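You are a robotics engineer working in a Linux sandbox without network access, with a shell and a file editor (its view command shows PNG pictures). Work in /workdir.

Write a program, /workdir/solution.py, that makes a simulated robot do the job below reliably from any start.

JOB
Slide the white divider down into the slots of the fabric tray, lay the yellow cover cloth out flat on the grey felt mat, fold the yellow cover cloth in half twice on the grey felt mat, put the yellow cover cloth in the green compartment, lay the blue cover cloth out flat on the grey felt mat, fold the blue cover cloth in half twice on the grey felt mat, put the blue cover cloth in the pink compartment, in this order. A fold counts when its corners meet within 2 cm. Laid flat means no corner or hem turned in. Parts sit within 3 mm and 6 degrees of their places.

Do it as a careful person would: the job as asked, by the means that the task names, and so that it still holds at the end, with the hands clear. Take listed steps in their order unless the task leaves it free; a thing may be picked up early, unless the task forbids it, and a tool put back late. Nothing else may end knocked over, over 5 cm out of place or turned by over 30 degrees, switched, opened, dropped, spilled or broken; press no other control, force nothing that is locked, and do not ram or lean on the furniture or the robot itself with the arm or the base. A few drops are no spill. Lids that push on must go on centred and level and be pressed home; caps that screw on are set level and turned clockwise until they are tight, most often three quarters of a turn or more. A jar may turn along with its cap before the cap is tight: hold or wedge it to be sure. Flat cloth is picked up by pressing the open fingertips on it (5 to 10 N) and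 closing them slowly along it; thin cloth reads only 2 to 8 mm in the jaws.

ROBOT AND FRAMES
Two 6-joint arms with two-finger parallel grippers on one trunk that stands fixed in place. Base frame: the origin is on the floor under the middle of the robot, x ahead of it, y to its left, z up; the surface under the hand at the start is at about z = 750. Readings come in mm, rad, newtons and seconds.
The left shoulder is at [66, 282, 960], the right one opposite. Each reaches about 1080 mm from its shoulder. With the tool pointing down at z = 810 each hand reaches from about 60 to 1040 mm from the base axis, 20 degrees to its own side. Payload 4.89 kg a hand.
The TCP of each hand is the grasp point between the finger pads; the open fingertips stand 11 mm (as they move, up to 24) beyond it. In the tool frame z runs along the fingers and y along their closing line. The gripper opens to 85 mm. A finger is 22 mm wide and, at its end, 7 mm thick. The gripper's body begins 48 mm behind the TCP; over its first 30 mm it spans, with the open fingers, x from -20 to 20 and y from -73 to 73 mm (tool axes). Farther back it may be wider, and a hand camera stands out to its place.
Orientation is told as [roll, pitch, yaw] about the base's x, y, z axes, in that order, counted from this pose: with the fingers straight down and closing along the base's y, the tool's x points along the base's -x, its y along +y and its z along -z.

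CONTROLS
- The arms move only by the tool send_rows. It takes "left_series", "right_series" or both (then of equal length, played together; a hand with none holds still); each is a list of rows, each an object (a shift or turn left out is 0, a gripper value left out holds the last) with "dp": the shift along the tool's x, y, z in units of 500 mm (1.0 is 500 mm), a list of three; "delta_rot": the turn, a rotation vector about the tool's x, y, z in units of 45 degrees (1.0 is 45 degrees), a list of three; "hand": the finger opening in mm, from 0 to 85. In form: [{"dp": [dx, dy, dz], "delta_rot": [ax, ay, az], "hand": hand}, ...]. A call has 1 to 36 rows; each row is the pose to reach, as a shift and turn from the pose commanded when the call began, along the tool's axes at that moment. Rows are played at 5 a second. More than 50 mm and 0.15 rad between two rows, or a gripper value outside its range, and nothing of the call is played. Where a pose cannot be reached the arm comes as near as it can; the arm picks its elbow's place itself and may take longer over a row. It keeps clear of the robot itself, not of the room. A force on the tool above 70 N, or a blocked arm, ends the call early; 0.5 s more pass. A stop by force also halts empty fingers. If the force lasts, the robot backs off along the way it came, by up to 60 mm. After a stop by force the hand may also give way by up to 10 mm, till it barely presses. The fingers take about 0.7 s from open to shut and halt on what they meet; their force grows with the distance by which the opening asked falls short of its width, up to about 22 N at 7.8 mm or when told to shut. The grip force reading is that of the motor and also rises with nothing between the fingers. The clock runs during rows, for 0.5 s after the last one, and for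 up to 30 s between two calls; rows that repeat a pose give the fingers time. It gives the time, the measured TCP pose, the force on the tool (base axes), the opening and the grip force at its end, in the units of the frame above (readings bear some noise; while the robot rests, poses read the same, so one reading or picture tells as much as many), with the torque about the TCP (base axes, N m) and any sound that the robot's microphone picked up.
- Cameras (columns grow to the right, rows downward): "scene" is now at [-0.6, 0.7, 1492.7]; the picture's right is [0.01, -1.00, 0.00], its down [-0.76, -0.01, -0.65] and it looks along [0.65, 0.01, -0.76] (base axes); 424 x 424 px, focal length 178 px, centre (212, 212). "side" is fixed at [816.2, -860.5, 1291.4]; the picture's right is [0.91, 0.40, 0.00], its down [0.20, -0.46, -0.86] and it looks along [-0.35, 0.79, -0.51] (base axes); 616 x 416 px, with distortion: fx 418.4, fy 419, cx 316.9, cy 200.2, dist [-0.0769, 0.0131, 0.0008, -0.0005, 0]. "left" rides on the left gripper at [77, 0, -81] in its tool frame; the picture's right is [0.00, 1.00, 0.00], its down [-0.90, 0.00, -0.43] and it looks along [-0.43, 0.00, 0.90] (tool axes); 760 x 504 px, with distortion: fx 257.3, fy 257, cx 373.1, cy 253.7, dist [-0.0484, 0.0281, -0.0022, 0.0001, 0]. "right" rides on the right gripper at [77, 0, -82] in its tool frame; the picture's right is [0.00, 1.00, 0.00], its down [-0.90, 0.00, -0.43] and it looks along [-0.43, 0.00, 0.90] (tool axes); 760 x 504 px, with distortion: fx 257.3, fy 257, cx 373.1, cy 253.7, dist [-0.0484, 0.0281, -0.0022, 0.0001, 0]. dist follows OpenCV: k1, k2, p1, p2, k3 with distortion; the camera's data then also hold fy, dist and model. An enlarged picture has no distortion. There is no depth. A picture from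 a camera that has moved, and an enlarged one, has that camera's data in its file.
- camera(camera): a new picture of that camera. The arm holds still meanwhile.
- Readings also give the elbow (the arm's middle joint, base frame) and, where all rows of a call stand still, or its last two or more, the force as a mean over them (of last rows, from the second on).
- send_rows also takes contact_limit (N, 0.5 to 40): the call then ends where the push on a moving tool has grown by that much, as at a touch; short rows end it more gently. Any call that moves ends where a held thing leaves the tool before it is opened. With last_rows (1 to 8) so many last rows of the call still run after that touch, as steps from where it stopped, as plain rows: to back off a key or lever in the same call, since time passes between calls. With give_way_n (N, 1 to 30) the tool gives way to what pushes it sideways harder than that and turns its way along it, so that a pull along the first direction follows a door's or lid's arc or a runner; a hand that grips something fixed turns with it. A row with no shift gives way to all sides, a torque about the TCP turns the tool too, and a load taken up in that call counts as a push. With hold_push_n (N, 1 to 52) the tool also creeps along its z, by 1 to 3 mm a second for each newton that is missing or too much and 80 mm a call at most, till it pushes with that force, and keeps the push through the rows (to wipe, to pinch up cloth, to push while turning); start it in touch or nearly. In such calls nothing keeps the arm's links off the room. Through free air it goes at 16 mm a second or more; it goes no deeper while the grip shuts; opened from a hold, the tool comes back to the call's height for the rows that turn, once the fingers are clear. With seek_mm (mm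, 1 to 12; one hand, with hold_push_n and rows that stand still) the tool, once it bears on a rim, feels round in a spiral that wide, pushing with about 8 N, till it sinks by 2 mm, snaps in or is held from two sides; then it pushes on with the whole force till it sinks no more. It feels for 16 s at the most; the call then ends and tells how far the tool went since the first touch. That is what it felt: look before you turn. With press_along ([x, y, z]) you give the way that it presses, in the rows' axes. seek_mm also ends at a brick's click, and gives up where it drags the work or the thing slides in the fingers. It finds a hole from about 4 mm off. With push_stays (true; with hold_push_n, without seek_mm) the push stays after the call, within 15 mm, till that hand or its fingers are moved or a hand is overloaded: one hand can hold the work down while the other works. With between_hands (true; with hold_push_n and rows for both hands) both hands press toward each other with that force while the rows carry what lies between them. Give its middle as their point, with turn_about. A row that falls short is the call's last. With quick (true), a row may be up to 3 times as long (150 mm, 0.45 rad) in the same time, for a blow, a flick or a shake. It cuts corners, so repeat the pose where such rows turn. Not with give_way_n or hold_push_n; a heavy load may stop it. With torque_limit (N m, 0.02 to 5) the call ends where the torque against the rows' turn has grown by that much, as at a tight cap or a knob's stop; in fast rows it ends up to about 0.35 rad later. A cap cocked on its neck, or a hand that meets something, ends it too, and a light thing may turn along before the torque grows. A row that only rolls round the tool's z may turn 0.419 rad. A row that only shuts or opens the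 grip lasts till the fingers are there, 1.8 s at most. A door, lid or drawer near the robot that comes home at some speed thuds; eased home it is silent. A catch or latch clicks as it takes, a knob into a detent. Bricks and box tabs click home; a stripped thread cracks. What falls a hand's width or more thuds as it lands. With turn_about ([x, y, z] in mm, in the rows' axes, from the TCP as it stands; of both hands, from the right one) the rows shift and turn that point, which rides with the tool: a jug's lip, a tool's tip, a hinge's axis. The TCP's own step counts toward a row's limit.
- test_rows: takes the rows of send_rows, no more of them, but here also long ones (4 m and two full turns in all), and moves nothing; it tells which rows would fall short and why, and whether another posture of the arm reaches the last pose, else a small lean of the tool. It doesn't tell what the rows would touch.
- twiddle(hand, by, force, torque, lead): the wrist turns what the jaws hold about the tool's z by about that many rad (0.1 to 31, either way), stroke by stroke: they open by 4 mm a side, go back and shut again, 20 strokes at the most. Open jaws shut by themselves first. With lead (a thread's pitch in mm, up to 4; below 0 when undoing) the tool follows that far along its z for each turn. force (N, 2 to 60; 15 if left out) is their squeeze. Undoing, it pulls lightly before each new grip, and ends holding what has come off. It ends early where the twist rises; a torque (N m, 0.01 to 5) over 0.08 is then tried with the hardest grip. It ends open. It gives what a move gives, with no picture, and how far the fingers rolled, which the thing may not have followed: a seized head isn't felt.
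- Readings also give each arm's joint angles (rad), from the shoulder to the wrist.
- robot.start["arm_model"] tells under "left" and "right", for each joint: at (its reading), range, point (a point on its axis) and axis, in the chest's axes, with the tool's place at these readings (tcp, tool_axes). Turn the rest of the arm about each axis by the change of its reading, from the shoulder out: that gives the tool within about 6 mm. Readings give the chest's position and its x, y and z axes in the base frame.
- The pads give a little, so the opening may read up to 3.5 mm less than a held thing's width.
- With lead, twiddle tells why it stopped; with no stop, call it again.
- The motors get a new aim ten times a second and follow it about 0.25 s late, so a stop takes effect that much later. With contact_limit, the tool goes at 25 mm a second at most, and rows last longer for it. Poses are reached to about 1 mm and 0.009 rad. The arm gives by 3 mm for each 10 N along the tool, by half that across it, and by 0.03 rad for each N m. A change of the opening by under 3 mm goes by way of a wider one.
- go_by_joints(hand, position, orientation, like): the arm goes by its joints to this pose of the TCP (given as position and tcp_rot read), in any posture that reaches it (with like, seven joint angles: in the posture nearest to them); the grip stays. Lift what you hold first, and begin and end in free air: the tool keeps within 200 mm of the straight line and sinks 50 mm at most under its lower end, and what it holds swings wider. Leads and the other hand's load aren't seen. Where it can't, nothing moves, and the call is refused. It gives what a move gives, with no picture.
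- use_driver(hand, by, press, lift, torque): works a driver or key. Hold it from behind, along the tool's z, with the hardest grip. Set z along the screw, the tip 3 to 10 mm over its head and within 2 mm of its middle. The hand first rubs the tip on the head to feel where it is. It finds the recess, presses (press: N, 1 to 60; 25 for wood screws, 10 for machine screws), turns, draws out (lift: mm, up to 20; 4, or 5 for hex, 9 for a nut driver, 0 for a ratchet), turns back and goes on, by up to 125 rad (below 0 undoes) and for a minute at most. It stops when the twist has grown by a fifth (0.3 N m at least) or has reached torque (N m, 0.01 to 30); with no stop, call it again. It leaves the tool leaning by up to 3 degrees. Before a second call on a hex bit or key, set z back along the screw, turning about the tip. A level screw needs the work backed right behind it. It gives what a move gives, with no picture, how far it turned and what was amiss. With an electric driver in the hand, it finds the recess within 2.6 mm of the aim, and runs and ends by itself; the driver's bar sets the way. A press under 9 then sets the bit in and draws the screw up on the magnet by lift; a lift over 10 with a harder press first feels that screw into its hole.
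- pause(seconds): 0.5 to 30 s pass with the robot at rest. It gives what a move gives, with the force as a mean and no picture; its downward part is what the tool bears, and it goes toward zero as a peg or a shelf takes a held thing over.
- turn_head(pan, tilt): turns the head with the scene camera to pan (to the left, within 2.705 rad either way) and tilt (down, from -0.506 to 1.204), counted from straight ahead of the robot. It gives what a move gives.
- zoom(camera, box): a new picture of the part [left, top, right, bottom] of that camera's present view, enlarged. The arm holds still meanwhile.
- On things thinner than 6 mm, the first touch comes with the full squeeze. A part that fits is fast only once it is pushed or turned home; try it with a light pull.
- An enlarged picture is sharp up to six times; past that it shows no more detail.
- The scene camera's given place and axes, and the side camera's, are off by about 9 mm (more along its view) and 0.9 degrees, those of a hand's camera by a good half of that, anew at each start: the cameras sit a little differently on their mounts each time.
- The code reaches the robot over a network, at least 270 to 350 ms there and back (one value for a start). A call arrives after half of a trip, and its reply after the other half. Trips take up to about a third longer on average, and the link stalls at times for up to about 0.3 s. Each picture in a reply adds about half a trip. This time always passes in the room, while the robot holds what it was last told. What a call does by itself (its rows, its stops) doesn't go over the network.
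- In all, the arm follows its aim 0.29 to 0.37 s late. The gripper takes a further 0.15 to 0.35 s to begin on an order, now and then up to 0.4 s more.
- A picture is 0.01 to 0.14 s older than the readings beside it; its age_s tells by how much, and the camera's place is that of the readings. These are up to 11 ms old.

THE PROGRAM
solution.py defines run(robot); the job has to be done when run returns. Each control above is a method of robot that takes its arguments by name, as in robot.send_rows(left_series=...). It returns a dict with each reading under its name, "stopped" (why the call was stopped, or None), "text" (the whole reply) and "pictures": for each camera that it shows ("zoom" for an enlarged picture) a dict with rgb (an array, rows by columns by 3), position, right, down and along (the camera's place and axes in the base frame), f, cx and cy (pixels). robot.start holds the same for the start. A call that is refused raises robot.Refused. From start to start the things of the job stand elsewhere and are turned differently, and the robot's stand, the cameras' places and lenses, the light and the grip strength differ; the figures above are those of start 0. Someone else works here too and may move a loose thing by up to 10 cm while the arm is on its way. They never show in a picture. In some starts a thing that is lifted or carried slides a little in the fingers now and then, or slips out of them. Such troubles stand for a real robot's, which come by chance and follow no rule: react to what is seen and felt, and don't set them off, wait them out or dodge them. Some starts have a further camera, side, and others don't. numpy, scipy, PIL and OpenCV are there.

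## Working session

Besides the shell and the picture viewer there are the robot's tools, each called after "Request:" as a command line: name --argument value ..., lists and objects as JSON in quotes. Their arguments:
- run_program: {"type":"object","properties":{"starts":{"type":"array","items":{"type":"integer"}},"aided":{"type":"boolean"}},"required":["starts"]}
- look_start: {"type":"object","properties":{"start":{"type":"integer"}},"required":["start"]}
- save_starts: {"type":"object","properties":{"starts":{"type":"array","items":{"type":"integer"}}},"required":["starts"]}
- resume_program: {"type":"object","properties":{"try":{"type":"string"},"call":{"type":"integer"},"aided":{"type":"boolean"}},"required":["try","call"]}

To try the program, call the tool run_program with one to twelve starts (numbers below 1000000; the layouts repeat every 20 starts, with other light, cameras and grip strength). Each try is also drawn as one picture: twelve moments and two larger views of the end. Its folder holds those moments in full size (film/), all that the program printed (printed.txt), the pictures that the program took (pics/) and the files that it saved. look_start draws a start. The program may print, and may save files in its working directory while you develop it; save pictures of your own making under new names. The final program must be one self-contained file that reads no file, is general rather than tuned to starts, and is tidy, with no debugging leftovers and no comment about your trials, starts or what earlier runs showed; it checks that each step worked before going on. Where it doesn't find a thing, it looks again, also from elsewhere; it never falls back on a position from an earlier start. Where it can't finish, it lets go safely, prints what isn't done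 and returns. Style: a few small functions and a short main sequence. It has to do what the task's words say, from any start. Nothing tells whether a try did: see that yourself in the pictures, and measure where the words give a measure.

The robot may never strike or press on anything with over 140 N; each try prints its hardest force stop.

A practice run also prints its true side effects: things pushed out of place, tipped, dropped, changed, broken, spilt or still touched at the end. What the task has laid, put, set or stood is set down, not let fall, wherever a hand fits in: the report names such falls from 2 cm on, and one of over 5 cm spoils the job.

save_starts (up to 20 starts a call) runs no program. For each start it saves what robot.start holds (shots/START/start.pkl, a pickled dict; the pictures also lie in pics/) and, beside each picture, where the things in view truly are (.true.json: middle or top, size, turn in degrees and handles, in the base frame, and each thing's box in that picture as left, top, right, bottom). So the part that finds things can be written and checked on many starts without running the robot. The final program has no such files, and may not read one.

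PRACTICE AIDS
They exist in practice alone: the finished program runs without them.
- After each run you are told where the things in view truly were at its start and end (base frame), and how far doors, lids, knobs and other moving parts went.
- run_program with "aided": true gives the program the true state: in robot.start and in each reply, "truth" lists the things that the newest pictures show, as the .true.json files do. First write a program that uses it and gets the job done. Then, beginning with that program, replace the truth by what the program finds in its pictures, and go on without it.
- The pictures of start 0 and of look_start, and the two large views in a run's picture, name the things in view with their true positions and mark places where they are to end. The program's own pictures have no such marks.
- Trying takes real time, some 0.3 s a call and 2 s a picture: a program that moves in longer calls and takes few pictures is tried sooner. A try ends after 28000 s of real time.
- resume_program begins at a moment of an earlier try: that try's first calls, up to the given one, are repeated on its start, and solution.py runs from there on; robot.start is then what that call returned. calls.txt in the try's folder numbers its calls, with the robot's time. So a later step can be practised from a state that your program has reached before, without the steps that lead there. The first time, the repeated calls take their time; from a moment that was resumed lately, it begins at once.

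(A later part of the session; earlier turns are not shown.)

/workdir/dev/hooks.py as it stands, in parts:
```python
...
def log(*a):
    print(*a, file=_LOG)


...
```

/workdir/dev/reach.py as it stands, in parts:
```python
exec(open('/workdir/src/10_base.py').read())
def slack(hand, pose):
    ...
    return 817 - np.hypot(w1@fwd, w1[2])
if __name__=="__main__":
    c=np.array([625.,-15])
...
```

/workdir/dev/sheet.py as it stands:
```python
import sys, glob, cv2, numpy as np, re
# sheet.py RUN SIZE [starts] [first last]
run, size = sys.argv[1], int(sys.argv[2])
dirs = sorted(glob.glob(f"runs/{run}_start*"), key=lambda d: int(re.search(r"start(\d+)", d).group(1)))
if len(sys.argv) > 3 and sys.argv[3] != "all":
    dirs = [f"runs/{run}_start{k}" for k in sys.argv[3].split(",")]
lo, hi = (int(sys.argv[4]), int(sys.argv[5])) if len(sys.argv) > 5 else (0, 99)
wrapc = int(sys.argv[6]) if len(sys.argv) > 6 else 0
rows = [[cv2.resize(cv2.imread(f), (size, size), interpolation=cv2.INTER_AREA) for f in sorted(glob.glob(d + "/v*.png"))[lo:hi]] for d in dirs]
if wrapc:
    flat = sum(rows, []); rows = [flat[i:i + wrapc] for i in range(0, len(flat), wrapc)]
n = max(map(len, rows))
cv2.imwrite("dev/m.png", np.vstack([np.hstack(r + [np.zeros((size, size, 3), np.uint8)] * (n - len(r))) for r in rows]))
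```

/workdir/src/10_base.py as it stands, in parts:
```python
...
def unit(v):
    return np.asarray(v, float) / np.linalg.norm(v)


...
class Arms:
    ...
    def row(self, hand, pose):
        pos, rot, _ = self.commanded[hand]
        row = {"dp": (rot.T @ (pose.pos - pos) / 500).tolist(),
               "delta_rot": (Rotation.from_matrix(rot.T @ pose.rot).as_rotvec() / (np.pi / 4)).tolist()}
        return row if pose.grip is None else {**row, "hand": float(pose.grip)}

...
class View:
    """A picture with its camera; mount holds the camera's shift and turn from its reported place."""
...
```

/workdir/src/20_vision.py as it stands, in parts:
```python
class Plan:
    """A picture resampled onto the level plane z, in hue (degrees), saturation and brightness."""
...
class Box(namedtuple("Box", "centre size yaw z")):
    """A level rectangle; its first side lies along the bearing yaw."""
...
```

Request:
run_program --starts '[0,1,2,3,4,5,6,7,8,9,10,11]' --aided true

```text
start 0: the program ran to its end; ended at 218 s after 77 calls; force stops 0; side effects: none; picture: runs/014_start0/film.png
truly, at the start (base frame, mm): white divider middle [593.0, -469.0, 779.0], turned 9.0 degrees; yellow cover cloth middle [556.0, 307.0, 767.0], its own corners [[517.0, 301.0, 752.0], [540.0, 397.0, 751.0], [505.0, 247.0, 774.0], [600.0, 181.0, 751.0]], 27% lying open; grey felt mat top [625.0, -15.0, 754.0], turned -90.0 degrees; green compartment top [723.0, -315.0, 757.0], turned -90.0 degrees; blue cover cloth middle [750.0, 308.0, 766.0], its own corners [[645.0, 335.0, 751.0], [712.0, 268.0, 751.0], [785.0, 182.0, 751.0], [804.0, 389.0, 751.0]], 35% lying open; pink compartment top [544.0, -315.0, 757.0], turned -90.0 degrees; fabric tray middle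 [633.0, -315.0, 770.0], turned -90.0 degrees; slotted stand middle [593.0, -469.0, 760.0], turned -81.0 degrees; light switch rocker middle [1036.0, 200.0, 1143.0], turned to 7.0 degrees (shut -7.0, open 7.0)
truly, at the end (base frame, mm): white divider middle [593.0, -469.0, 779.0], turned 9.0 degrees; yellow cover cloth middle [639.0, -23.0, 758.0], its own corners [[772.0, -145.0, 756.0], [762.0, 97.0, 755.0], [494.0, 105.0, 755.0], [545.0, -132.0, 755.0]], 87% lying open; grey felt mat top [625.0, -15.0, 754.0], turned -90.0 degrees; green compartment top [723.0, -315.0, 757.0], turned -90.0 degrees; blue cover cloth middle [750.0, 308.0, 766.0], its own corners [[645.0, 335.0, 751.0], [712.0, 268.0, 751.0], [785.0, 182.0, 751.0], [804.0, 389.0, 751.0]], 35% lying open; pink compartment top [544.0, -315.0, 757.0], turned -90.0 degrees; fabric tray middle [633.0, -315.0, 770.0], turned -90.0 degrees
truly, parts that move: light switch rocker turns from -7 (shut) to 7 (open) degrees: 7 at the start, 7 to 7 on the way, 7 at the end

start 1: the program ran to its end; ended at 286 s after 95 calls; force stops 0; side effects: none; picture: runs/014_start1/film.png
truly, at the start (base frame, mm): white divider middle [688.0, -492.0, 779.0], turned -10.0 degrees; yellow cover cloth middle [556.0, 307.0, 767.0], its own corners [[517.0, 301.0, 752.0], [539.0, 397.0, 751.0], [505.0, 247.0, 774.0], [600.0, 182.0, 751.0]], 27% lying open; grey felt mat top [625.0, -15.0, 754.0], turned -90.0 degrees; green compartment top [723.0, -315.0, 757.0], turned -90.0 degrees; blue cover cloth middle [750.0, 308.0, 766.0], its own corners [[645.0, 336.0, 751.0], [712.0, 268.0, 751.0], [785.0, 183.0, 751.0], [804.0, 389.0, 751.0]], 35% lying open; pink compartment top [544.0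, -315.0, 757.0], turned -90.0 degrees; fabric tray middle [633.0, -315.0, 770.0], turned -90.0 degrees; slotted stand middle [688.0, -492.0, 760.0], turned -100.0 degrees
truly, at the end (base frame, mm): white divider middle [688.0, -492.0, 779.0], turned -10.0 degrees; yellow cover cloth middle [556.0, 307.0, 767.0], its own corners [[517.0, 301.0, 752.0], [539.0, 397.0, 751.0], [505.0, 247.0, 774.0], [600.0, 182.0, 751.0]], 27% lying open; grey felt mat top [625.0, -15.0, 754.0], turned -90.0 degrees; green compartment top [723.0, -315.0, 757.0], turned -90.0 degrees; blue cover cloth middle [623.0, -26.0, 755.0], its own corners [[746.0, -167.0, 755.0], [751.0, 90.0, 760.0], [499.0, 120.0, 755.0], [486.0, -148.0, 755.0]], 97% lying open; pink compartment top [544.0, -315.0, 757.0], turned -90.0 degrees; fabric tray middle [633.0, -315.0, 770.0], turned -90.0 degrees
truly, parts that move: light switch rocker turns from -7 (shut) to 7 (open) degrees: 7 at the start, 7 to 7 on the way, 7 at the end; door lever turns from 0 (shut) to 40 (open) degrees: -0 at the start, -0 to -0 on the way, -0 at the end

start 2: the program ran to its end; ended at 295 s after 99 calls; force stops 0; side effects: none; picture: runs/014_start2/film.png
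truly, at the start (base frame, mm): white divider middle [615.0, -475.0, 779.0], turned -13.0 degrees; yellow cover cloth middle [556.0, 307.0, 767.0], its own corners [[517.0, 301.0, 752.0], [540.0, 397.0, 751.0], [505.0, 247.0, 774.0], [600.0, 181.0, 751.0]], 27% lying open; grey felt mat top [625.0, -15.0, 754.0], turned -90.0 degrees; green compartment top [723.0, -315.0, 757.0], turned -90.0 degrees; blue cover cloth middle [750.0, 308.0, 766.0], its own corners [[645.0, 335.0, 751.0], [712.0, 268.0, 751.0], [785.0, 182.0, 751.0], [804.0, 389.0, 751.0]], 35% lying open; pink compartment top [544.0, -315.0, 757.0], turned -90.0 degrees; fabric tray middle [633.0, -315.0, 770.0], turned -90.0 degrees; slotted stand middle [615.0, -475.0, 760.0], turned -103.0 degrees; light switch rocker middle [1036.0, 200.0, 1143.0], turned to 7.0 degrees (shut -7.0, open 7.0)
truly, at the end (base frame, mm): white divider middle [615.0, -475.0, 779.0], turned -13.0 degrees; yellow cover cloth middle [613.0, -10.0, 758.0], its own corners [[738.0, 131.0, 758.0], [486.0, 102.0, 755.0], [510.0, -136.0, 755.0], [744.0, -124.0, 760.0]], 89% lying open; grey felt mat top [625.0, -15.0, 754.0], turned -90.0 degrees; green compartment top [723.0, -315.0, 757.0], turned -90.0 degrees; blue cover cloth middle [750.0, 308.0, 766.0], its own corners [[645.0, 335.0, 751.0], [712.0, 268.0, 751.0], [785.0, 182.0, 751.0], [804.0, 389.0, 751.0]], 35% lying open; pink compartment top [544.0, -315.0, 757.0], turned -90.0 degrees; fabric tray middle [633.0, -315.0, 770.0], turned -90.0 degrees
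truly, parts that move: light switch rocker turns from -7 (shut) to 7 (open) degrees: 7 at the start, 7 to 7 on the way, 7 at the end

start 3: the program ran to its end; ended at 323 s after 105 calls; force stops 0; side effects: none; picture: runs/014_start3/film.png
truly, at the start (base frame, mm): white divider middle [711.0, -483.0, 779.0], turned 28.0 degrees; yellow cover cloth middle [556.0, 307.0, 767.0], its own corners [[517.0, 301.0, 752.0], [540.0, 397.0, 751.0], [505.0, 247.0, 774.0], [600.0, 181.0, 751.0]], 27% lying open; grey felt mat top [625.0, -15.0, 754.0], turned -90.0 degrees; green compartment top [723.0, -315.0, 757.0], turned -90.0 degrees; blue cover cloth middle [750.0, 308.0, 766.0], its own corners [[645.0, 335.0, 751.0], [712.0, 268.0, 751.0], [785.0, 182.0, 751.0], [804.0, 389.0, 751.0]], 35% lying open; pink compartment top [544.0, -315.0, 757.0], turned -90.0 degrees; fabric tray middle [633.0, -315.0, 770.0], turned -90.0 degrees; slotted stand middle [711.0, -483.0, 760.0], turned -62.0 degrees; light switch rocker middle [1036.0, 200.0, 1143.0], turned to 7.0 degrees (shut -7.0, open 7.0)
truly, at the end (base frame, mm): white divider middle [711.0, -483.0, 779.0], turned 28.0 degrees; yellow cover cloth middle [556.0, 307.0, 767.0], its own corners [[517.0, 301.0, 752.0], [540.0, 397.0, 751.0], [505.0, 247.0, 774.0], [600.0, 181.0, 751.0]], 27% lying open; grey felt mat top [625.0, -15.0, 754.0], turned -90.0 degrees; green compartment top [723.0, -315.0, 757.0], turned -90.0 degrees; blue cover cloth middle [612.0, -20.0, 756.0], its own corners [[751.0, 112.0, 765.0], [491.0, 102.0, 776.0], [474.0, -150.0, 755.0], [728.0, -145.0, 769.0]], 96% lying open; pink compartment top [544.0, -315.0, 757.0], turned -90.0 degrees;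 fabric tray middle [633.0, -315.0, 770.0], turned -90.0 degrees
truly, parts that move: light switch rocker turns from -7 (shut) to 7 (open) degrees: 7 at the start, 7 to 7 on the way, 7 at the end; door lever turns from 0 (shut) to 40 (open) degrees: -0 at the start, -0 to -0 on the way, -0 at the end

start 4: the program ran to its end; ended at 272 s after 93 calls; force stops 0; side effects: none; picture: runs/014_start4/film.png
truly, at the start (base frame, mm): white divider middle [536.0, -478.0, 779.0], turned -3.0 degrees; yellow cover cloth middle [556.0, 307.0, 767.0], its own corners [[517.0, 301.0, 752.0], [540.0, 397.0, 751.0], [505.0, 247.0, 774.0], [600.0, 181.0, 751.0]], 27% lying open; grey felt mat top [625.0, -15.0, 754.0], turned -90.0 degrees; green compartment top [723.0, -315.0, 757.0], turned -90.0 degrees; blue cover cloth middle [750.0, 308.0, 766.0], its own corners [[645.0, 335.0, 751.0], [712.0, 268.0, 751.0], [785.0, 182.0, 751.0], [804.0, 389.0, 751.0]], 35% lying open; pink compartment top [544.0, -315.0, 757.0], turned -90.0 degrees; fabric tray middle [633.0, -315.0, 770.0], turned -90.0 degrees; slotted stand middle [536.0, -478.0, 760.0], turned -93.0 degrees
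truly, at the end (base frame, mm): white divider middle [536.0, -478.0, 779.0], turned -3.0 degrees; yellow cover cloth middle [556.0, 307.0, 767.0], its own corners [[517.0, 301.0, 752.0], [540.0, 397.0, 751.0], [505.0, 247.0, 774.0], [600.0, 181.0, 751.0]], 27% lying open; grey felt mat top [625.0, -15.0, 754.0], turned -90.0 degrees; green compartment top [723.0, -315.0, 757.0], turned -90.0 degrees; blue cover cloth middle [598.0, -24.0, 756.0], its own corners [[733.0, -165.0, 755.0], [730.0, 100.0, 758.0], [476.0, 110.0, 758.0], [483.0, -142.0, 755.0]], 94% lying open; pink compartment top [544.0, -315.0, 757.0], turned -90.0 degrees; fabric tray middle [633.0, -315.0, 770.0], turned -90.0 degrees
truly, parts that move: light switch rocker turns from -7 (shut) to 7 (open) degrees: 7 at the start, 7 to 7 on the way, 7 at the end

start 5: the program ran to its end; ended at 302 s after 103 calls; force stops 0; side effects: none; picture: runs/014_start5/film.png
truly, at the start (base frame, mm): white divider middle [593.0, -465.0, 779.0], turned -12.0 degrees; yellow cover cloth middle [556.0, 307.0, 767.0], its own corners [[517.0, 301.0, 752.0], [540.0, 397.0, 751.0], [505.0, 247.0, 774.0], [600.0, 181.0, 751.0]], 27% lying open; grey felt mat top [625.0, -15.0, 754.0], turned -90.0 degrees; green compartment top [723.0, -315.0, 757.0], turned -90.0 degrees; blue cover cloth middle [750.0, 308.0, 766.0], its own corners [[645.0, 335.0, 751.0], [712.0, 268.0, 751.0], [785.0, 182.0, 751.0], [804.0, 389.0, 751.0]], 35% lying open; pink compartment top [544.0, -315.0, 757.0], turned -90.0 degrees; fabric tray middle [633.0, -315.0, 770.0], turned -90.0 degrees
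truly, at the end (base frame, mm): white divider middle [593.0, -465.0, 779.0], turned -12.0 degrees; yellow cover cloth middle [638.0, 148.0, 762.0], its own corners [[694.0, 289.0, 751.0], [466.0, 161.0, 758.0], [635.0, 182.0, 755.0], [800.0, 69.0, 755.0]], 60% lying open; grey felt mat top [625.0, -15.0, 754.0], turned -90.0 degrees; green compartment top [721.0, -317.0, 757.0], turned -88.0 degrees; blue cover cloth middle [750.0, 308.0, 766.0], its own corners [[645.0, 335.0, 751.0], [707.0, 269.0, 751.0], [784.0, 182.0, 751.0], [804.0, 389.0, 751.0]], 35% lying open; pink compartment top [542.0, -322.0, 757.0], turned -88.0 degrees; fabric tray middle [632.0, -320.0, 770.0], turned -88.0 degrees
truly, parts that move: light switch rocker turns from -7 (shut) to 7 (open) degrees: 7 at the start, 7 to 7 on the way, 7 at the end

start 6: the program ran to its end; ended at 209 s after 77 calls; force stops 0; side effects: none; picture: runs/014_start6/film.png
truly, at the start (base frame, mm): white divider middle [673.0, -464.0, 779.0], turned 16.0 degrees; yellow cover cloth middle [556.0, 307.0, 767.0], its own corners [[517.0, 301.0, 752.0], [540.0, 397.0, 751.0], [505.0, 247.0, 774.0], [600.0, 181.0, 751.0]], 27% lying open; grey felt mat top [625.0, -15.0, 754.0], turned -90.0 degrees; green compartment top [723.0, -315.0, 757.0], turned -90.0 degrees; blue cover cloth middle [750.0, 308.0, 766.0], its own corners [[645.0, 335.0, 751.0], [712.0, 268.0, 751.0], [785.0, 182.0, 751.0], [804.0, 389.0, 751.0]], 35% lying open; pink compartment top [544.0, -315.0, 757.0], turned -90.0 degrees; fabric tray middle [633.0, -315.0, 770.0], turned -90.0 degrees; slotted stand middle [673.0, -464.0, 760.0], turned -74.0 degrees; light switch rocker middle [1036.0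, 200.0, 1143.0], turned to 7.0 degrees (shut -7.0, open 7.0)
truly, at the end (base frame, mm): white divider middle [673.0, -464.0, 779.0], turned 16.0 degrees; yellow cover cloth middle [556.0, 307.0, 767.0], its own corners [[517.0, 301.0, 752.0], [540.0, 397.0, 751.0], [505.0, 247.0, 774.0], [600.0, 181.0, 751.0]], 27% lying open; grey felt mat top [625.0, -15.0, 754.0], turned -90.0 degrees; green compartment top [723.0, -315.0, 757.0], turned -90.0 degrees; blue cover cloth middle [673.0, -28.0, 759.0], its own corners [[746.0, -122.0, 755.0], [768.0, 71.0, 755.0], [531.0, 101.0, 757.0], [593.0, -135.0, 755.0]], 82% lying open; pink compartment top [544.0, -315.0, 757.0], turned -90.0 degrees; fabric tray middle [633.0, -315.0, 770.0], turned -90.0 degrees
truly, parts that move: light switch rocker turns from -7 (shut) to 7 (open) degrees: 7 at the start, 7 to 7 on the way, 7 at the end; door lever turns from 0 (shut) to 40 (open) degrees: -0 at the start, -0 to -0 on the way, -0 at the end

start 7: the program ran to its end; ended at 324 s after 105 calls; force stops 0; side effects: none; picture: runs/014_start7/film.png
truly, at the start (base frame, mm): white divider middle [620.0, -488.0, 779.0], turned 6.0 degrees; yellow cover cloth middle [556.0, 307.0, 767.0], its own corners [[517.0, 301.0, 752.0], [540.0, 397.0, 751.0], [505.0, 247.0, 774.0], [600.0, 181.0, 751.0]], 27% lying open; grey felt mat top [625.0, -15.0, 754.0], turned -90.0 degrees; green compartment top [723.0, -315.0, 757.0], turned -90.0 degrees; blue cover cloth middle [750.0, 308.0, 766.0], its own corners [[645.0, 335.0, 751.0], [712.0, 268.0, 751.0], [785.0, 182.0, 751.0], [804.0, 389.0, 751.0]], 35% lying open; pink compartment top [544.0, -315.0, 757.0], turned -90.0 degrees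; fabric tray middle [633.0, -315.0, 770.0], turned -90.0 degrees; light switch rocker middle [1036.0, 200.0, 1143.0], turned to 7.0 degrees (shut -7.0, open 7.0); slotted stand middle [620.0, -488.0, 760.0], turned -84.0 degrees
truly, at the end (base frame, mm): white divider middle [620.0, -488.0, 779.0], turned 6.0 degrees; yellow cover cloth middle [604.0, -24.0, 756.0], its own corners [[725.0, -171.0, 764.0], [733.0, 96.0, 755.0], [481.0, 124.0, 755.0], [480.0, -139.0, 774.0]], 97% lying open; grey felt mat top [625.0, -15.0, 754.0], turned -90.0 degrees; green compartment top [723.0, -315.0, 757.0], turned -90.0 degrees; blue cover cloth middle [750.0, 308.0, 766.0], its own corners [[645.0, 335.0, 751.0], [712.0, 268.0, 751.0], [785.0, 182.0, 751.0], [804.0, 389.0, 751.0]], 35% lying open; pink compartment top [544.0, -315.0, 757.0], turned -90.0 degrees; fabric tray middle [633.0, -315.0, 770.0], turned -90.0 degrees
truly, parts that move: light switch rocker turns from -7 (shut) to 7 (open) degrees: 7 at the start, 7 to 7 on the way, 7 at the end

start 8: the program ran to its end; ended at 290 s after 96 calls; force stops 0; side effects: none; picture: runs/014_start8/film.png
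truly, at the start (base frame, mm): white divider middle [727.0, -492.0, 779.0], turned -39.0 degrees; yellow cover cloth middle [556.0, 307.0, 767.0], its own corners [[517.0, 301.0, 752.0], [540.0, 397.0, 751.0], [505.0, 247.0, 774.0], [600.0, 181.0, 751.0]], 27% lying open; grey felt mat top [625.0, -15.0, 754.0], turned -90.0 degrees; green compartment top [723.0, -315.0, 757.0], turned -90.0 degrees; blue cover cloth middle [750.0, 308.0, 766.0], its own corners [[645.0, 335.0, 751.0], [712.0, 268.0, 751.0], [785.0, 182.0, 751.0], [804.0, 389.0, 751.0]], 35% lying open; pink compartment top [544.0, -315.0, 757.0], turned -90.0 degrees; fabric tray middle [633.0, -315.0, 770.0], turned -90.0 degrees; light switch rocker middle [1036.0, 200.0, 1143.0], turned to 7.0 degrees (shut -7.0, open 7.0); slotted stand middle [727.0, -492.0, 760.0], turned -129.0 degrees
truly, at the end (base frame, mm): white divider middle [727.0, -492.0, 779.0], turned -39.0 degrees; yellow cover cloth middle [639.0, 170.0, 763.0], its own corners [[652.0, 202.0, 751.0], [486.0, 175.0, 755.0], [606.0, 207.0, 751.0], [800.0, 97.0, 755.0]], 47% lying open; grey felt mat top [625.0, -15.0, 754.0], turned -90.0 degrees; green compartment top [723.0, -315.0, 757.0], turned -90.0 degrees; blue cover cloth middle [750.0, 307.0, 766.0], its own corners [[645.0, 335.0, 751.0], [712.0, 268.0, 751.0], [782.0, 183.0, 751.0], [804.0, 389.0, 751.0]], 35% lying open; pink compartment top [544.0, -315.0, 757.0], turned -90.0 degrees; fabric tray middle [633.0, -315.0, 770.0], turned -90.0 degrees
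truly, parts that move: light switch rocker turns from -7 (shut) to 7 (open) degrees: 7 at the start, 7 to 7 on the way, 7 at the end

start 9: the program ran to its end; ended at 197 s after 77 calls; force stops 0; side effects: none; picture: runs/014_start9/film.png
truly, at the start (base frame, mm): white divider middle [547.0, -490.0, 779.0], turned 24.0 degrees; yellow cover cloth middle [556.0, 307.0, 767.0], its own corners [[517.0, 301.0, 752.0], [540.0, 397.0, 751.0], [505.0, 247.0, 774.0], [600.0, 181.0, 751.0]], 27% lying open; grey felt mat top [625.0, -15.0, 754.0], turned -90.0 degrees; green compartment top [723.0, -315.0, 757.0], turned -90.0 degrees; blue cover cloth middle [750.0, 308.0, 766.0], its own corners [[645.0, 335.0, 751.0], [712.0, 268.0, 751.0], [785.0, 182.0, 751.0], [804.0, 389.0, 751.0]], 35% lying open; pink compartment top [544.0, -315.0, 757.0], turned -90.0 degrees; fabric tray middle [633.0, -315.0, 770.0], turned -90.0 degrees
truly, at the end (base frame, mm): white divider middle [547.0, -490.0, 779.0], turned 24.0 degrees; yellow cover cloth middle [557.0, 306.0, 767.0], its own corners [[517.0, 301.0, 752.0], [540.0, 397.0, 751.0], [507.0, 242.0, 772.0], [610.0, 184.0, 751.0]], 27% lying open; grey felt mat top [625.0, -15.0, 754.0], turned -90.0 degrees; green compartment top [723.0, -315.0, 757.0], turned -90.0 degrees; blue cover cloth middle [627.0, 86.0, 763.0], its own corners [[620.0, 73.0, 763.0], [780.0, 105.0, 755.0], [613.0, 80.0, 755.0], [445.0, 111.0, 755.0]], 59% lying open; pink compartment top [544.0, -315.0, 757.0], turned -90.0 degrees; fabric tray middle [633.0, -315.0, 770.0], turned -90.0 degrees
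truly, parts that move: light switch rocker turns from -7 (shut) to 7 (open) degrees: 7 at the start, 7 to 7 on the way, 7 at the end

start 10: the program ran to its end; ended at 319 s after 105 calls; force stops 0; side effects: none; picture: runs/014_start10/film.png
truly, at the start (base frame, mm): white divider middle [629.0, -497.0, 779.0], turned 21.0 degrees; yellow cover cloth middle [556.0, 307.0, 767.0], its own corners [[517.0, 301.0, 752.0], [540.0, 397.0, 751.0], [505.0, 247.0, 774.0], [600.0, 181.0, 751.0]], 27% lying open; grey felt mat top [625.0, -15.0, 754.0], turned -90.0 degrees; green compartment top [723.0, -315.0, 757.0], turned -90.0 degrees; blue cover cloth middle [750.0, 308.0, 766.0], its own corners [[645.0, 335.0, 751.0], [712.0, 268.0, 751.0], [785.0, 182.0, 751.0], [804.0, 389.0, 751.0]], 35% lying open; pink compartment top [544.0, -315.0, 757.0], turned -90.0 degrees; fabric tray middle [633.0, -315.0, 770.0], turned -90.0 degrees; slotted stand middle [629.0, -497.0, 760.0], turned -69.0 degrees; light switch rocker middle [1036.0, 200.0, 1143.0], turned to 7.0 degrees (shut -7.0, open 7.0)
truly, at the end (base frame, mm): white divider middle [629.0, -497.0, 779.0], turned 21.0 degrees; yellow cover cloth middle [594.0, 0.0, 759.0], its own corners [[709.0, 105.0, 755.0], [479.0, 68.0, 755.0], [500.0, -142.0, 755.0], [735.0, -102.0, 755.0]], 83% lying open; grey felt mat top [625.0, -15.0, 754.0], turned -90.0 degrees; green compartment top [723.0, -315.0, 757.0], turned -90.0 degrees; blue cover cloth middle [750.0, 308.0, 766.0], its own corners [[645.0, 335.0, 751.0], [712.0, 268.0, 751.0], [785.0, 182.0, 751.0], [804.0, 389.0, 751.0]], 35% lying open; pink compartment top [544.0, -315.0, 757.0], turned -90.0 degrees; fabric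 tray middle [633.0, -315.0, 770.0], turned -90.0 degrees
truly, parts that move: light switch rocker turns from -7 (shut) to 7 (open) degrees: 7 at the start, 7 to 7 on the way, 7 at the end

start 11: the program ran to its end; ended at 330 s after 105 calls; force stops 0; side effects: none; picture: runs/014_start11/film.png
truly, at the start (base frame, mm): white divider middle [610.0, -517.0, 779.0], turned 8.0 degrees; yellow cover cloth middle [556.0, 307.0, 767.0], its own corners [[517.0, 301.0, 752.0], [540.0, 397.0, 751.0], [505.0, 247.0, 774.0], [600.0, 181.0, 751.0]], 27% lying open; grey felt mat top [625.0, -15.0, 754.0], turned -90.0 degrees; green compartment top [723.0, -315.0, 757.0], turned -90.0 degrees; blue cover cloth middle [750.0, 308.0, 766.0], its own corners [[645.0, 335.0, 751.0], [712.0, 268.0, 751.0], [785.0, 182.0, 751.0], [804.0, 389.0, 751.0]], 35% lying open; pink compartment top [544.0, -315.0, 757.0], turned -90.0 degrees; fabric tray middle [633.0, -315.0, 770.0], turned -90.0 degrees; slotted stand middle [610.0, -517.0, 760.0], turned -82.0 degrees; light switch rocker middle [1036.0, 200.0, 1143.0], turned to 7.0 degrees (shut -7.0, open 7.0)
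truly, at the end (base frame, mm): white divider middle [610.0, -517.0, 779.0], turned 8.0 degrees; yellow cover cloth middle [556.0, 307.0, 767.0], its own corners [[517.0, 301.0, 752.0], [540.0, 397.0, 751.0], [505.0, 247.0, 774.0], [600.0, 181.0, 751.0]], 27% lying open; grey felt mat top [625.0, -15.0, 754.0], turned -90.0 degrees; green compartment top [723.0, -315.0, 757.0], turned -90.0 degrees; blue cover cloth middle [594.0, -40.0, 756.0], its own corners [[692.0, -194.0, 755.0], [736.0, 65.0, 764.0], [475.0, 112.0, 758.0], [471.0, -134.0, 755.0]], 94% lying open; pink compartment top [544.0, -315.0, 757.0], turned -90.0 degrees; fabric tray middle [633.0, -315.0, 770.0], turned -90.0 degrees
truly, parts that move: light switch rocker turns from -7 (shut) to 7 (open) degrees: 7 at the start, 7 to 7 on the way, 7 at the end; door lever turns from 0 (shut) to 40 (open) degrees: -0 at the start, -0 to -0 on the way, -0 at the end
```

```bash
cd /workdir; python3 dev/sheet.py 014 240 0,1,2,3,4,5 1 8; cp dev/m.png dev/m1.png; python3 dev/sheet.py 014 240 6,7,8,9,10,11 1 8
cat > dev/grips.py <<'EOF'
import sys, re, glob
run=sys.argv[1]
for d in sorted(glob.glob(f"runs/{run}_start*"), key=lambda d: int(re.search(r"start(\d+)", d).group(1))):
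    L=open(d+"/log.txt").read().split("\n"); out=[]; cur=""
    for i,l in enumerate(L):
        m=re.match(r"\[(\w+) ?(\d*)",l)
        if m and m.group(1) in("pinched","lifted","stretched","dragged"):
            w=[re.search(r" w([\d.]+) g([\d.]+)",L[i+k]).groups() for k in (1,2)]
            cur+=" "+m.group(1)[0].upper()+m.group(2)+"("+",".join(f"{a}"+("" if float(b)>12 else "~") for a,b in w)+")"
        elif l.startswith("PAIR"): out.append(cur); cur=l[5:].replace(" ","")
        elif "out of reach" in l: cur+=" OOR"
        elif "!! call" in l and "left the tool" not in l and "changed by" not in l: cur+=" "+l[l.find("::"):][:70]
        elif "Error" in l: cur+=l
    out.append(cur); print(d); [print("   ",o) for o in out]
EOF
python3 dev/grips.py 014
```

```text
runs/014_start0
     P(3.3~,0.0) L(3.3~,0.0) D(3.3~,0.0)
    [(134,70),(108,26)] P(3.5~,3.9~) L(2.3,4.0~) S260(2.3,3.7~) D(2.3,3.2~)
    [(92,16),(94,2)] P(3.8~,3.3~) L(2.4,2.8~) S228(2.4,2.8~) D(2.4,2.8~)
    [(88,1),(92,9)] OOR
    [(87,1),(93,9)] OOR
    [(87,1),(92,9)] OOR
    [(87,2),(93,9)] OOR
    [(87,1),(93,9)]
runs/014_start1
     P(2.9,0.0) L(2.3,0.0) D(2.3,0.0)
    [(109,90),(135,36)] P(8.0,3.7~) L(2.8,2.9~) S226(2.8,3.3~) D(2.8,3.1~)
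    [(99,5),(87,1)] P(5.3~,0.1) L(2.1,0.1)
    [(114,1),(102,1)] P(2.8~,1.5~) L(2.8~,0.0~)
    [(123,1),(101,1)] P(2.3,4.9~) L(2.3,2.3) S211(2.3,2.3) D(2.3,2.3)
    [(92,0),(121,16)] P(1.9~,3.6~) L(1.7~,2.3~) S228(1.7~,2.7~) D(1.7~,2.5~)
    [(106,3),(95,2)] P(3.9~,3.2~) L(2.5,0.0)
    [(96,0),(105,2)]
runs/014_start2
     P(5.8~,0.0) L(3.1~,0.0) D(4.2~,0.0)
    [(86,80),(91,41)] P(4.0,3.5) L(4.0,3.3) S182(4.0,3.3) D(4.0,3.3)
    [(94,1),(91,2)] P(3.8~,0.0~) L(3.6~,0.0~)
    [(137,1),(109,0)] P(3.3~,0.0) L(3.3~,0.0)
    [(145,2),(104,0)] P(2.6,2.3~) L(2.6,2.3~) S214(2.6,2.3~) D(2.6,2.3~)
    [(93,1),(115,2)] P(3.7~,3.9~) L(2.8~,2.9~) S210(2.2,2.9~) D(2.2,2.9~)
    [(140,2),(98,1)] P(4.7~,2.2~) L(2.9,1.8~) S224(2.9,1.8~) D(2.9,1.8~)
    [(102,2),(113,2)]
runs/014_start3
     P(3.2,0.2) L(2.7,0.2) D(2.7,0.2)
    [(118,113),(127,22)] P(3.5~,2.7) L(3.0~,2.7) S228(3.0~,2.7) D(3.0~,2.7)
    [(99,6),(96,4)] P(2.9~,1.7) L(2.9~,1.7) S236(2.9~,1.7) D(2.9~,1.7)
    [(90,2),(134,5)] P(3.5~,3.0~) L(4.2~,3.0~) S225(3.0~,3.0~) D(1.9,3.0~)
    [(96,5),(95,7)] P(1.9~,2.5~) L(1.9~,1.8~) S247(1.9~,1.8~) D(1.9~,1.8~)
    [(97,6),(94,2)] P(6.2~,5.0~) L(1.4,1.8) S262(1.0,1.8) D(1.0,1.8)
    [(86,5),(92,2)] P(4.3~,3.8~) L(2.1,3.0~) S246(2.1,2.0) D(2.4,2.0)
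    [(92,4),(101,12)]
runs/014_start4
     P(3.3~,0.0) L(2.9~,0.0) D(2.9~,0.0)
    [(96,5),(96,34)] P(3.2~,6.9) L(2.7~,4.1) S306(2.7~,4.1) D(2.7~,4.1)
    [(86,2),(138,3)] P(0.1~,3.9~) L(0.1~,3.4~)
    [(110,4),(101,0)] P(2.8~,2.6~) L(2.8~,0.1~)
    [(99,0),(93,4)] P(2.0~,3.6~) L(0.0,3.4~)
    [(116,2),(99,0)] P(2.9~,0.1) L(2.9~,0.1)
    [(102,0),(107,2)] P(3.4~,3.8~) L(2.9~,2.9~) S216(1.9,2.9~) D(1.9,2.9~)
    [(121,1),(90,1)]
runs/014_start5
     P(3.7~,0.0) L(3.7~,0.0) D(3.7~,0.0)
    [(91,1),(129,1)] P(5.2~,3.6~) L(1.3,3.2~) S198(1.3,3.2~) D(1.3,3.2~)
    [(92,1),(96,17)] P(2.0,4.1~) L(2.0,3.4~) S209(1.8,3.2~) D(1.8,2.8~)
    [(92,1),(97,0)] P(2.5,0.0) L(2.5,0.0)
    [(135,1),(107,0)] P(5.1~,1.6) L(2.2,1.6) S216(2.2,0.8) D(2.2,0.8)
    [(87,0),(91,1)] P(1.3,3.6~) L(1.0,2.5) S234(1.1,2.5) D(1.0,2.5)
    [(117,14),(88,1)] P(3.9~,1.4~) L(2.5~,0.9~) S387(2.5~,0.9~) D(2.5~,0.9~)
    [(126,79),(86,4)]
runs/014_start6
     P(3.1~,0.3) L(2.9~,0.3) D(2.9~,0.3)
    [(87,41),(90,42)] P(4.9,2.8) L(4.9,3.2) S177(3.5,2.8) D(3.5,2.8)
    [(107,32),(90,14)] P(2.2~,8.2) L(2.2~,3.4) S199(2.2~,3.4) D(2.2~,3.4)
    [(85,1),(105,32)] OOR
    [(85,0),(108,31)] OOR
    [(86,1),(106,32)] OOR
    [(86,1),(105,33)] OOR
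    [(87,1),(107,31)]
runs/014_start7
     P(2.3,0.2) L(2.3,0.2) D(2.3,0.2)
    [(97,1),(83,31)] P(3.2~,3.2~) L(2.5~,3.2~) S295(2.7~,3.2~) D(2.7~,3.2~)
    [(130,60),(94,42)] P(2.9,2.2) L(2.9,2.2) S272(2.9,2.2) D(2.4,2.2)
    [(118,12),(88,2)] P(2.7~,3.2) L(3.0~,3.0) S234(2.8~,2.5) D(2.5~,2.5)
    [(121,10),(96,4)] P(4.7~,3.0~) L(4.7~,2.7~) S237(2.2,2.2~) D(2.2,2.2~)
    [(86,1),(98,4)] P(3.8~,3.9~) L(2.9~,3.9~) S240(2.9~,3.9~) D(2.9~,3.9~)
    [(87,2),(116,9)] P(2.5,4.2~) L(2.1,4.2~) S235(2.1,3.4~) D(2.1,3.4~)
    [(90,1),(114,11)]
runs/014_start8
     P(3.5~,0.2) L(3.5~,0.2) D(3.2~,0.2)
    [(128,95),(106,2)] P(2.6,3.1~) L(2.6,3.1~) S223(2.6,3.1~) D(2.6,3.1~)
    [(93,1),(87,0)] P(3.0,2.8~) L(2.2,2.8~) S211(2.2,2.8~) D(2.2,2.8~)
    [(98,0),(94,2)] P(1.8~,2.8~) L(0.5~,2.8~)
    [(90,2),(112,1)] P(0.0~,2.3) L(0.0~,2.3)
    [(102,2),(102,3)] P(1.7~,3.0) L(0.0,2.2)
    [(114,1),(101,0)] P(2.8~,1.2~) L(2.8~,1.0~) S390(2.8~,1.0~) D(2.8~,1.0~)
    [(129,107),(105,31)]
runs/014_start9
     P(2.1,0.0) L(2.1,0.0) D(2.1,0.0)
    [(128,90),(102,20)] P(4.3,3.3) L(3.3,2.9) S235(3.3,2.9) D(3.3,2.9)
    [(93,32),(103,5)] P(3.0,1.5) L(3.0,1.0) S242(3.0,0.9) D(3.0,0.2)
    [(119,115),(103,18)] OOR
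    [(121,117),(105,18)] OOR
    [(121,117),(105,17)] OOR
    [(120,116),(101,18)] OOR
    [(120,116),(104,17)]
runs/014_start10
     P(2.8~,0.0) L(2.8~,0.0) D(2.8~,0.0)
    [(106,91),(89,21)] P(4.0~,3.3) L(4.0~,3.4) S196(4.0~,3.4) D(4.0~,3.4)
    [(94,1),(87,1)] P(4.3~,3.1~) L(3.7~,3.1~) S185(2.9~,2.8~) D(2.9~,2.8~)
    [(91,15),(80,54)] P(6.5,3.8) L(6.4,3.8) S215(4.1,3.8) D(4.1,3.8)
    [(112,1),(96,2)] P(4.0~,3.7~) L(4.0~,2.3~) S216(3.4~,2.3~) D(3.4~,2.3~)
    [(97,3),(119,16)] P(2.6~,4.1~) L(2.6~,3.7~) S211(2.6~,3.0~) D(2.6~,3.0~)
    [(117,25),(102,4)] P(2.4,1.9) L(2.4,1.9) S194(2.4,1.9) D(2.4,1.9)
    [(84,24),(106,36)]
runs/014_start11
     P(3.0,0.0) L(3.0,0.0) D(2.9,0.0)
    [(99,5),(140,75)] P(4.0~,3.7~) L(3.1~,3.7~) S180(2.6~,3.9~) D(2.6~,3.2~)
    [(106,47),(110,55)] P(4.0,6.4~) L(4.0,3.3) S176(3.5,2.8) D(3.5,2.8)
    [(113,2),(87,0)] P(4.2~,4.8~) L(3.6~,2.2) S236(3.6~,2.2) D(3.6~,2.2)
    [(96,2),(102,8)] P(5.0~,3.0) L(1.9,3.0) S236(1.9,3.0) D(1.9,3.0)
    [(118,10),(93,0)] P(3.3~,3.2~) L(2.6~,2.9~) S253(2.6~,2.5~) D(2.6~,2.5~)
    [(88,2),(115,15)] P(4.5~,4.7) L(2.1,3.3) S239(2.1,3.3) D(2.1,3.3)
    [(118,4),(90,1)]
```

View /workdir/dev/m1.png

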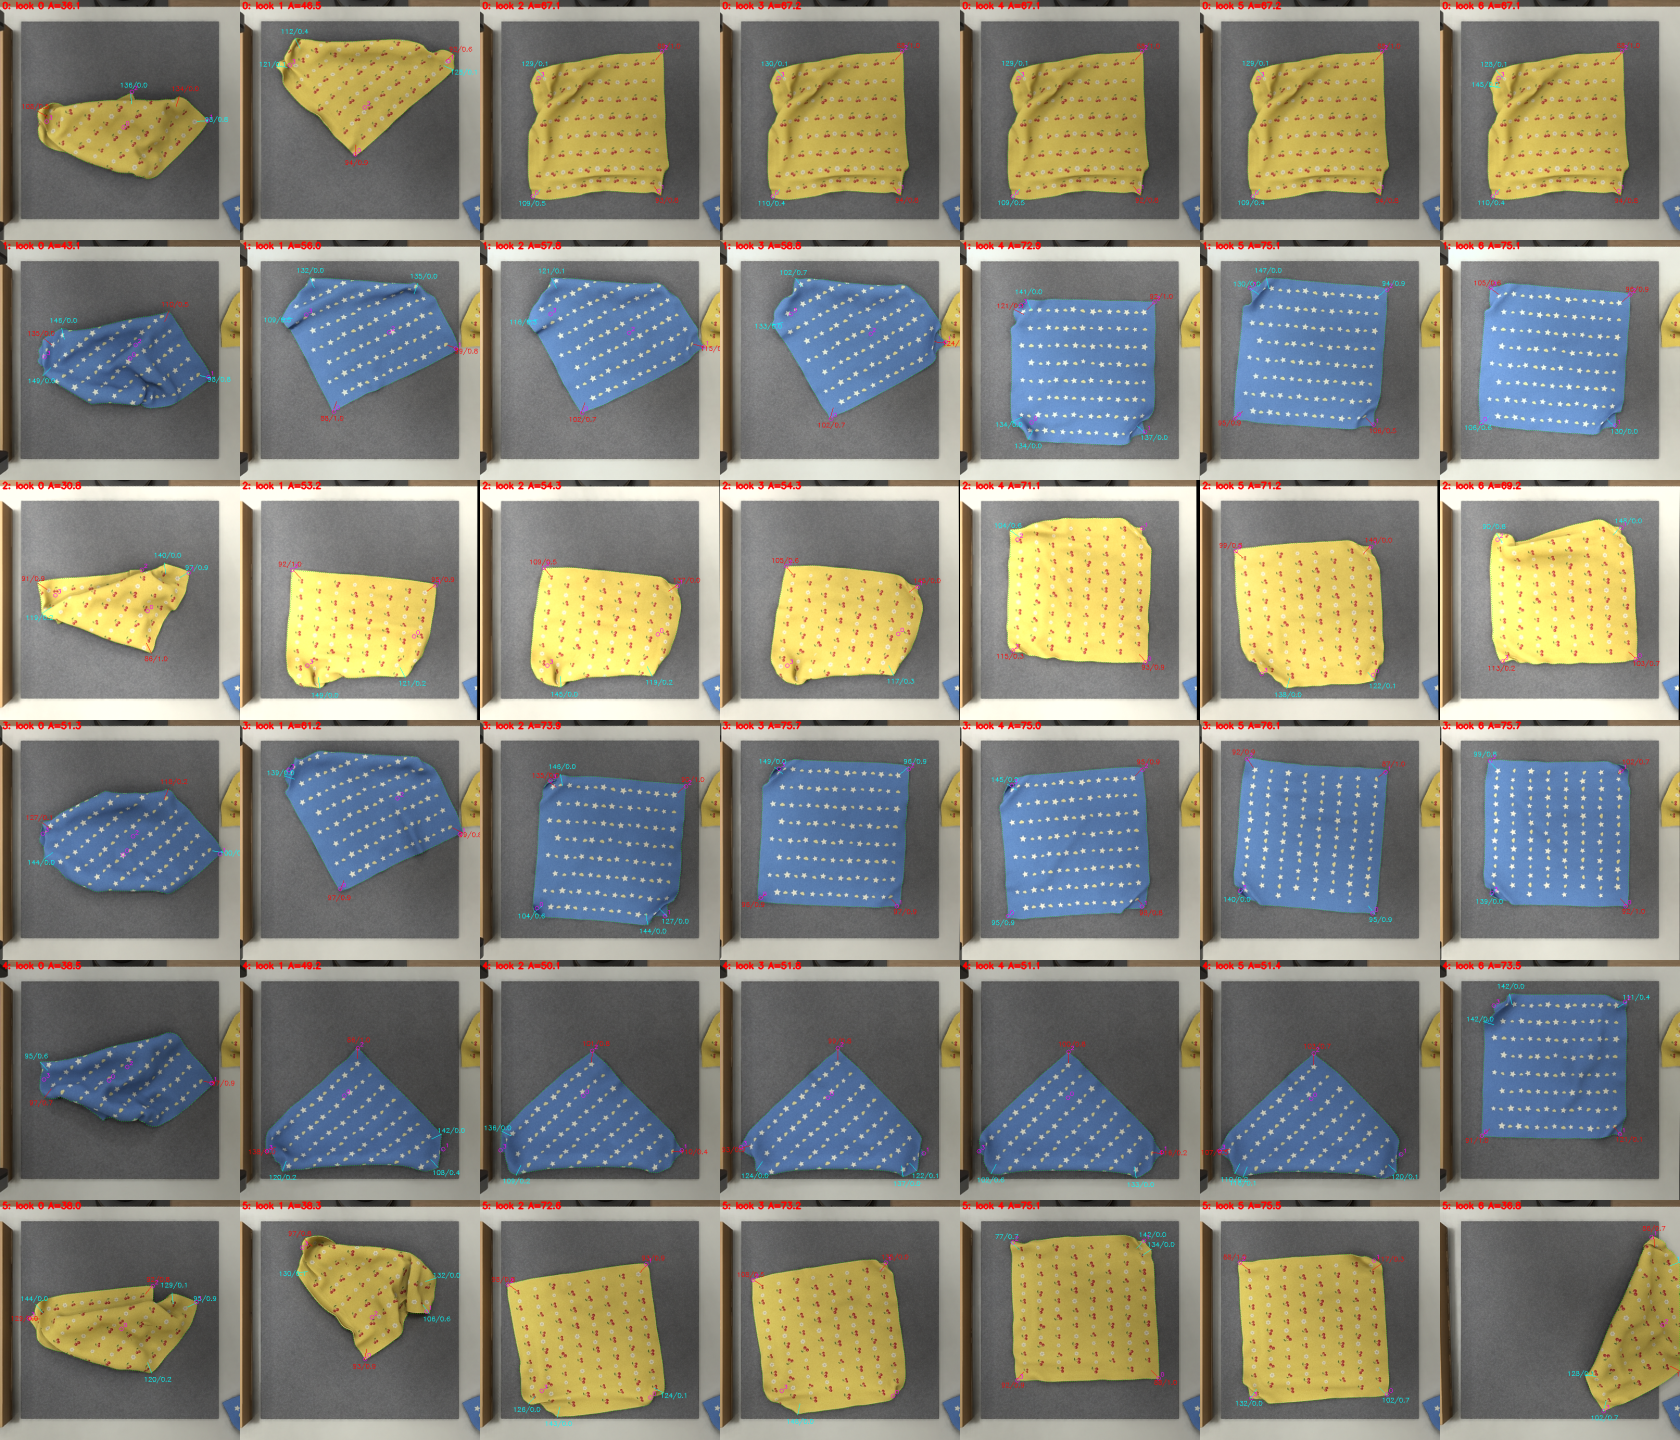

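View /workdir/dev/m.png

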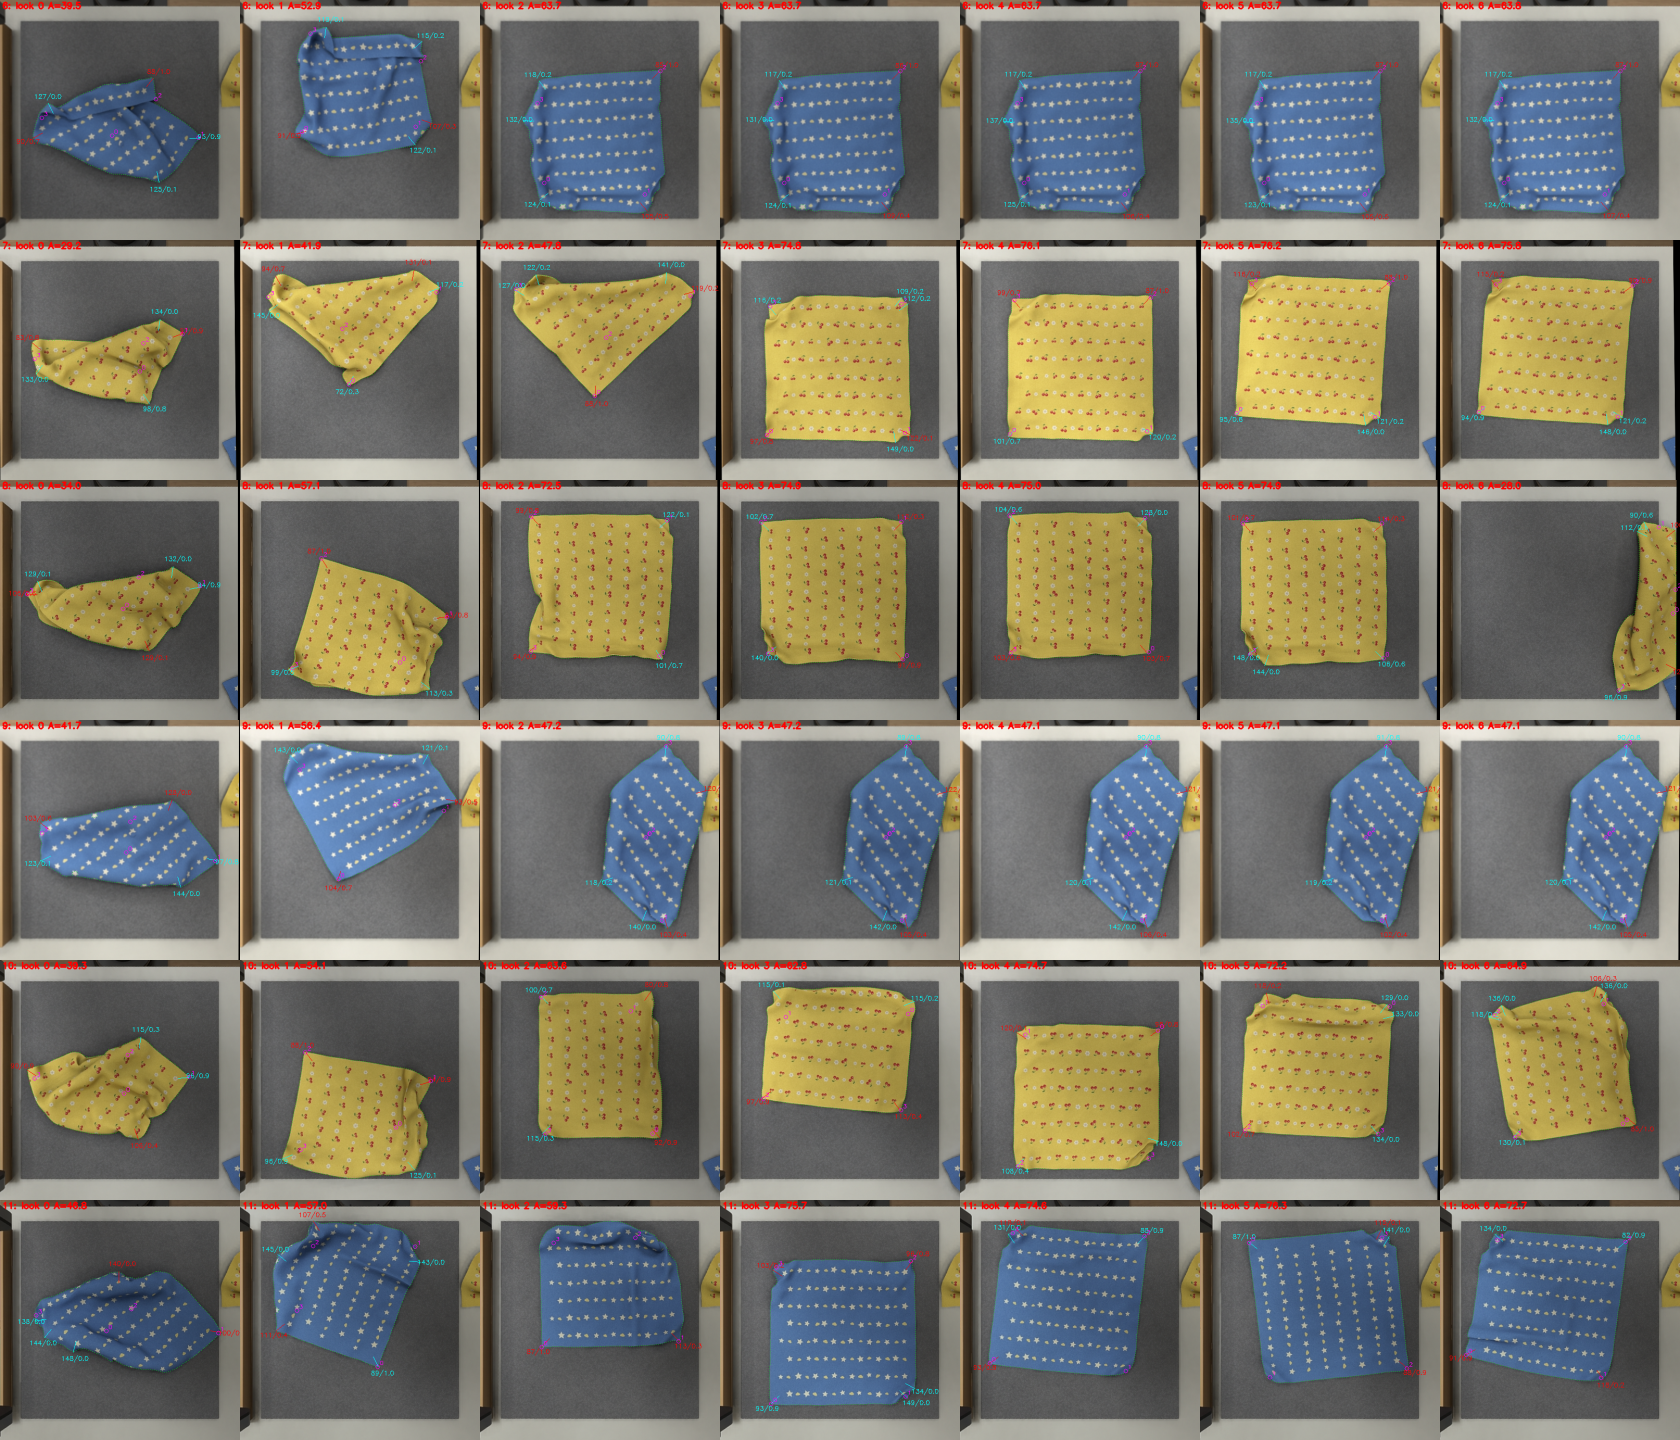

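```bash
cd /workdir; cat > dev/corners.py <<'EOF'
import sys, pickle, glob
exec(open('/workdir/src/10_base.py').read()); exec(open('/workdir/src/20_vision.py').read())
def load(f):
    d=pickle.load(open(f,'rb')); v=View.__new__(View); v.__dict__.update(d['view']); return v,d
if __name__=="__main__":
    run=sys.argv[1]; rows=[]
    for item in sys.argv[2:]:
        k,n=item.split(":"); v,d=load(f"runs/{run}_start{k}/v{int(n):02d}.pkl"); row=[]
        tc=d['tc']
        for i,p in enumerate(tc):
            c=p[:2]+unit(tc[:,:2].mean(0)-p[:2])*20
            pl=Plan(v,Box(c,np.array([110.,110]),0,755),step=0.55)
            im=np.ascontiguousarray(np.clip(pl.rgb,0,255).astype(np.uint8)[:200,:200,::-1])
            q=((p[:2]-c+55)/0.55).astype(int); cv2.circle(im,(int(q[1]),int(q[0])),3,(255,0,255),1)
            cv2.putText(im,f"{item} c{i} z{p[2]:.0f}",(3,14),0,0.5,(0,0,255),1); row.append(im)
        rows.append(np.hstack(row))
    if len(rows)%2: rows.append(rows[0]*0)
    cv2.imwrite("dev/m.png",np.vstack([np.hstack(rows[i:i+2]) for i in range(0,len(rows),2)]))
EOF
python3 dev/corners.py 014 3:4 3:5 3:6 3:7 3:8 7:6 7:7 7:8 8:5 8:6 1:7 1:8
```

```text
(no output)
```

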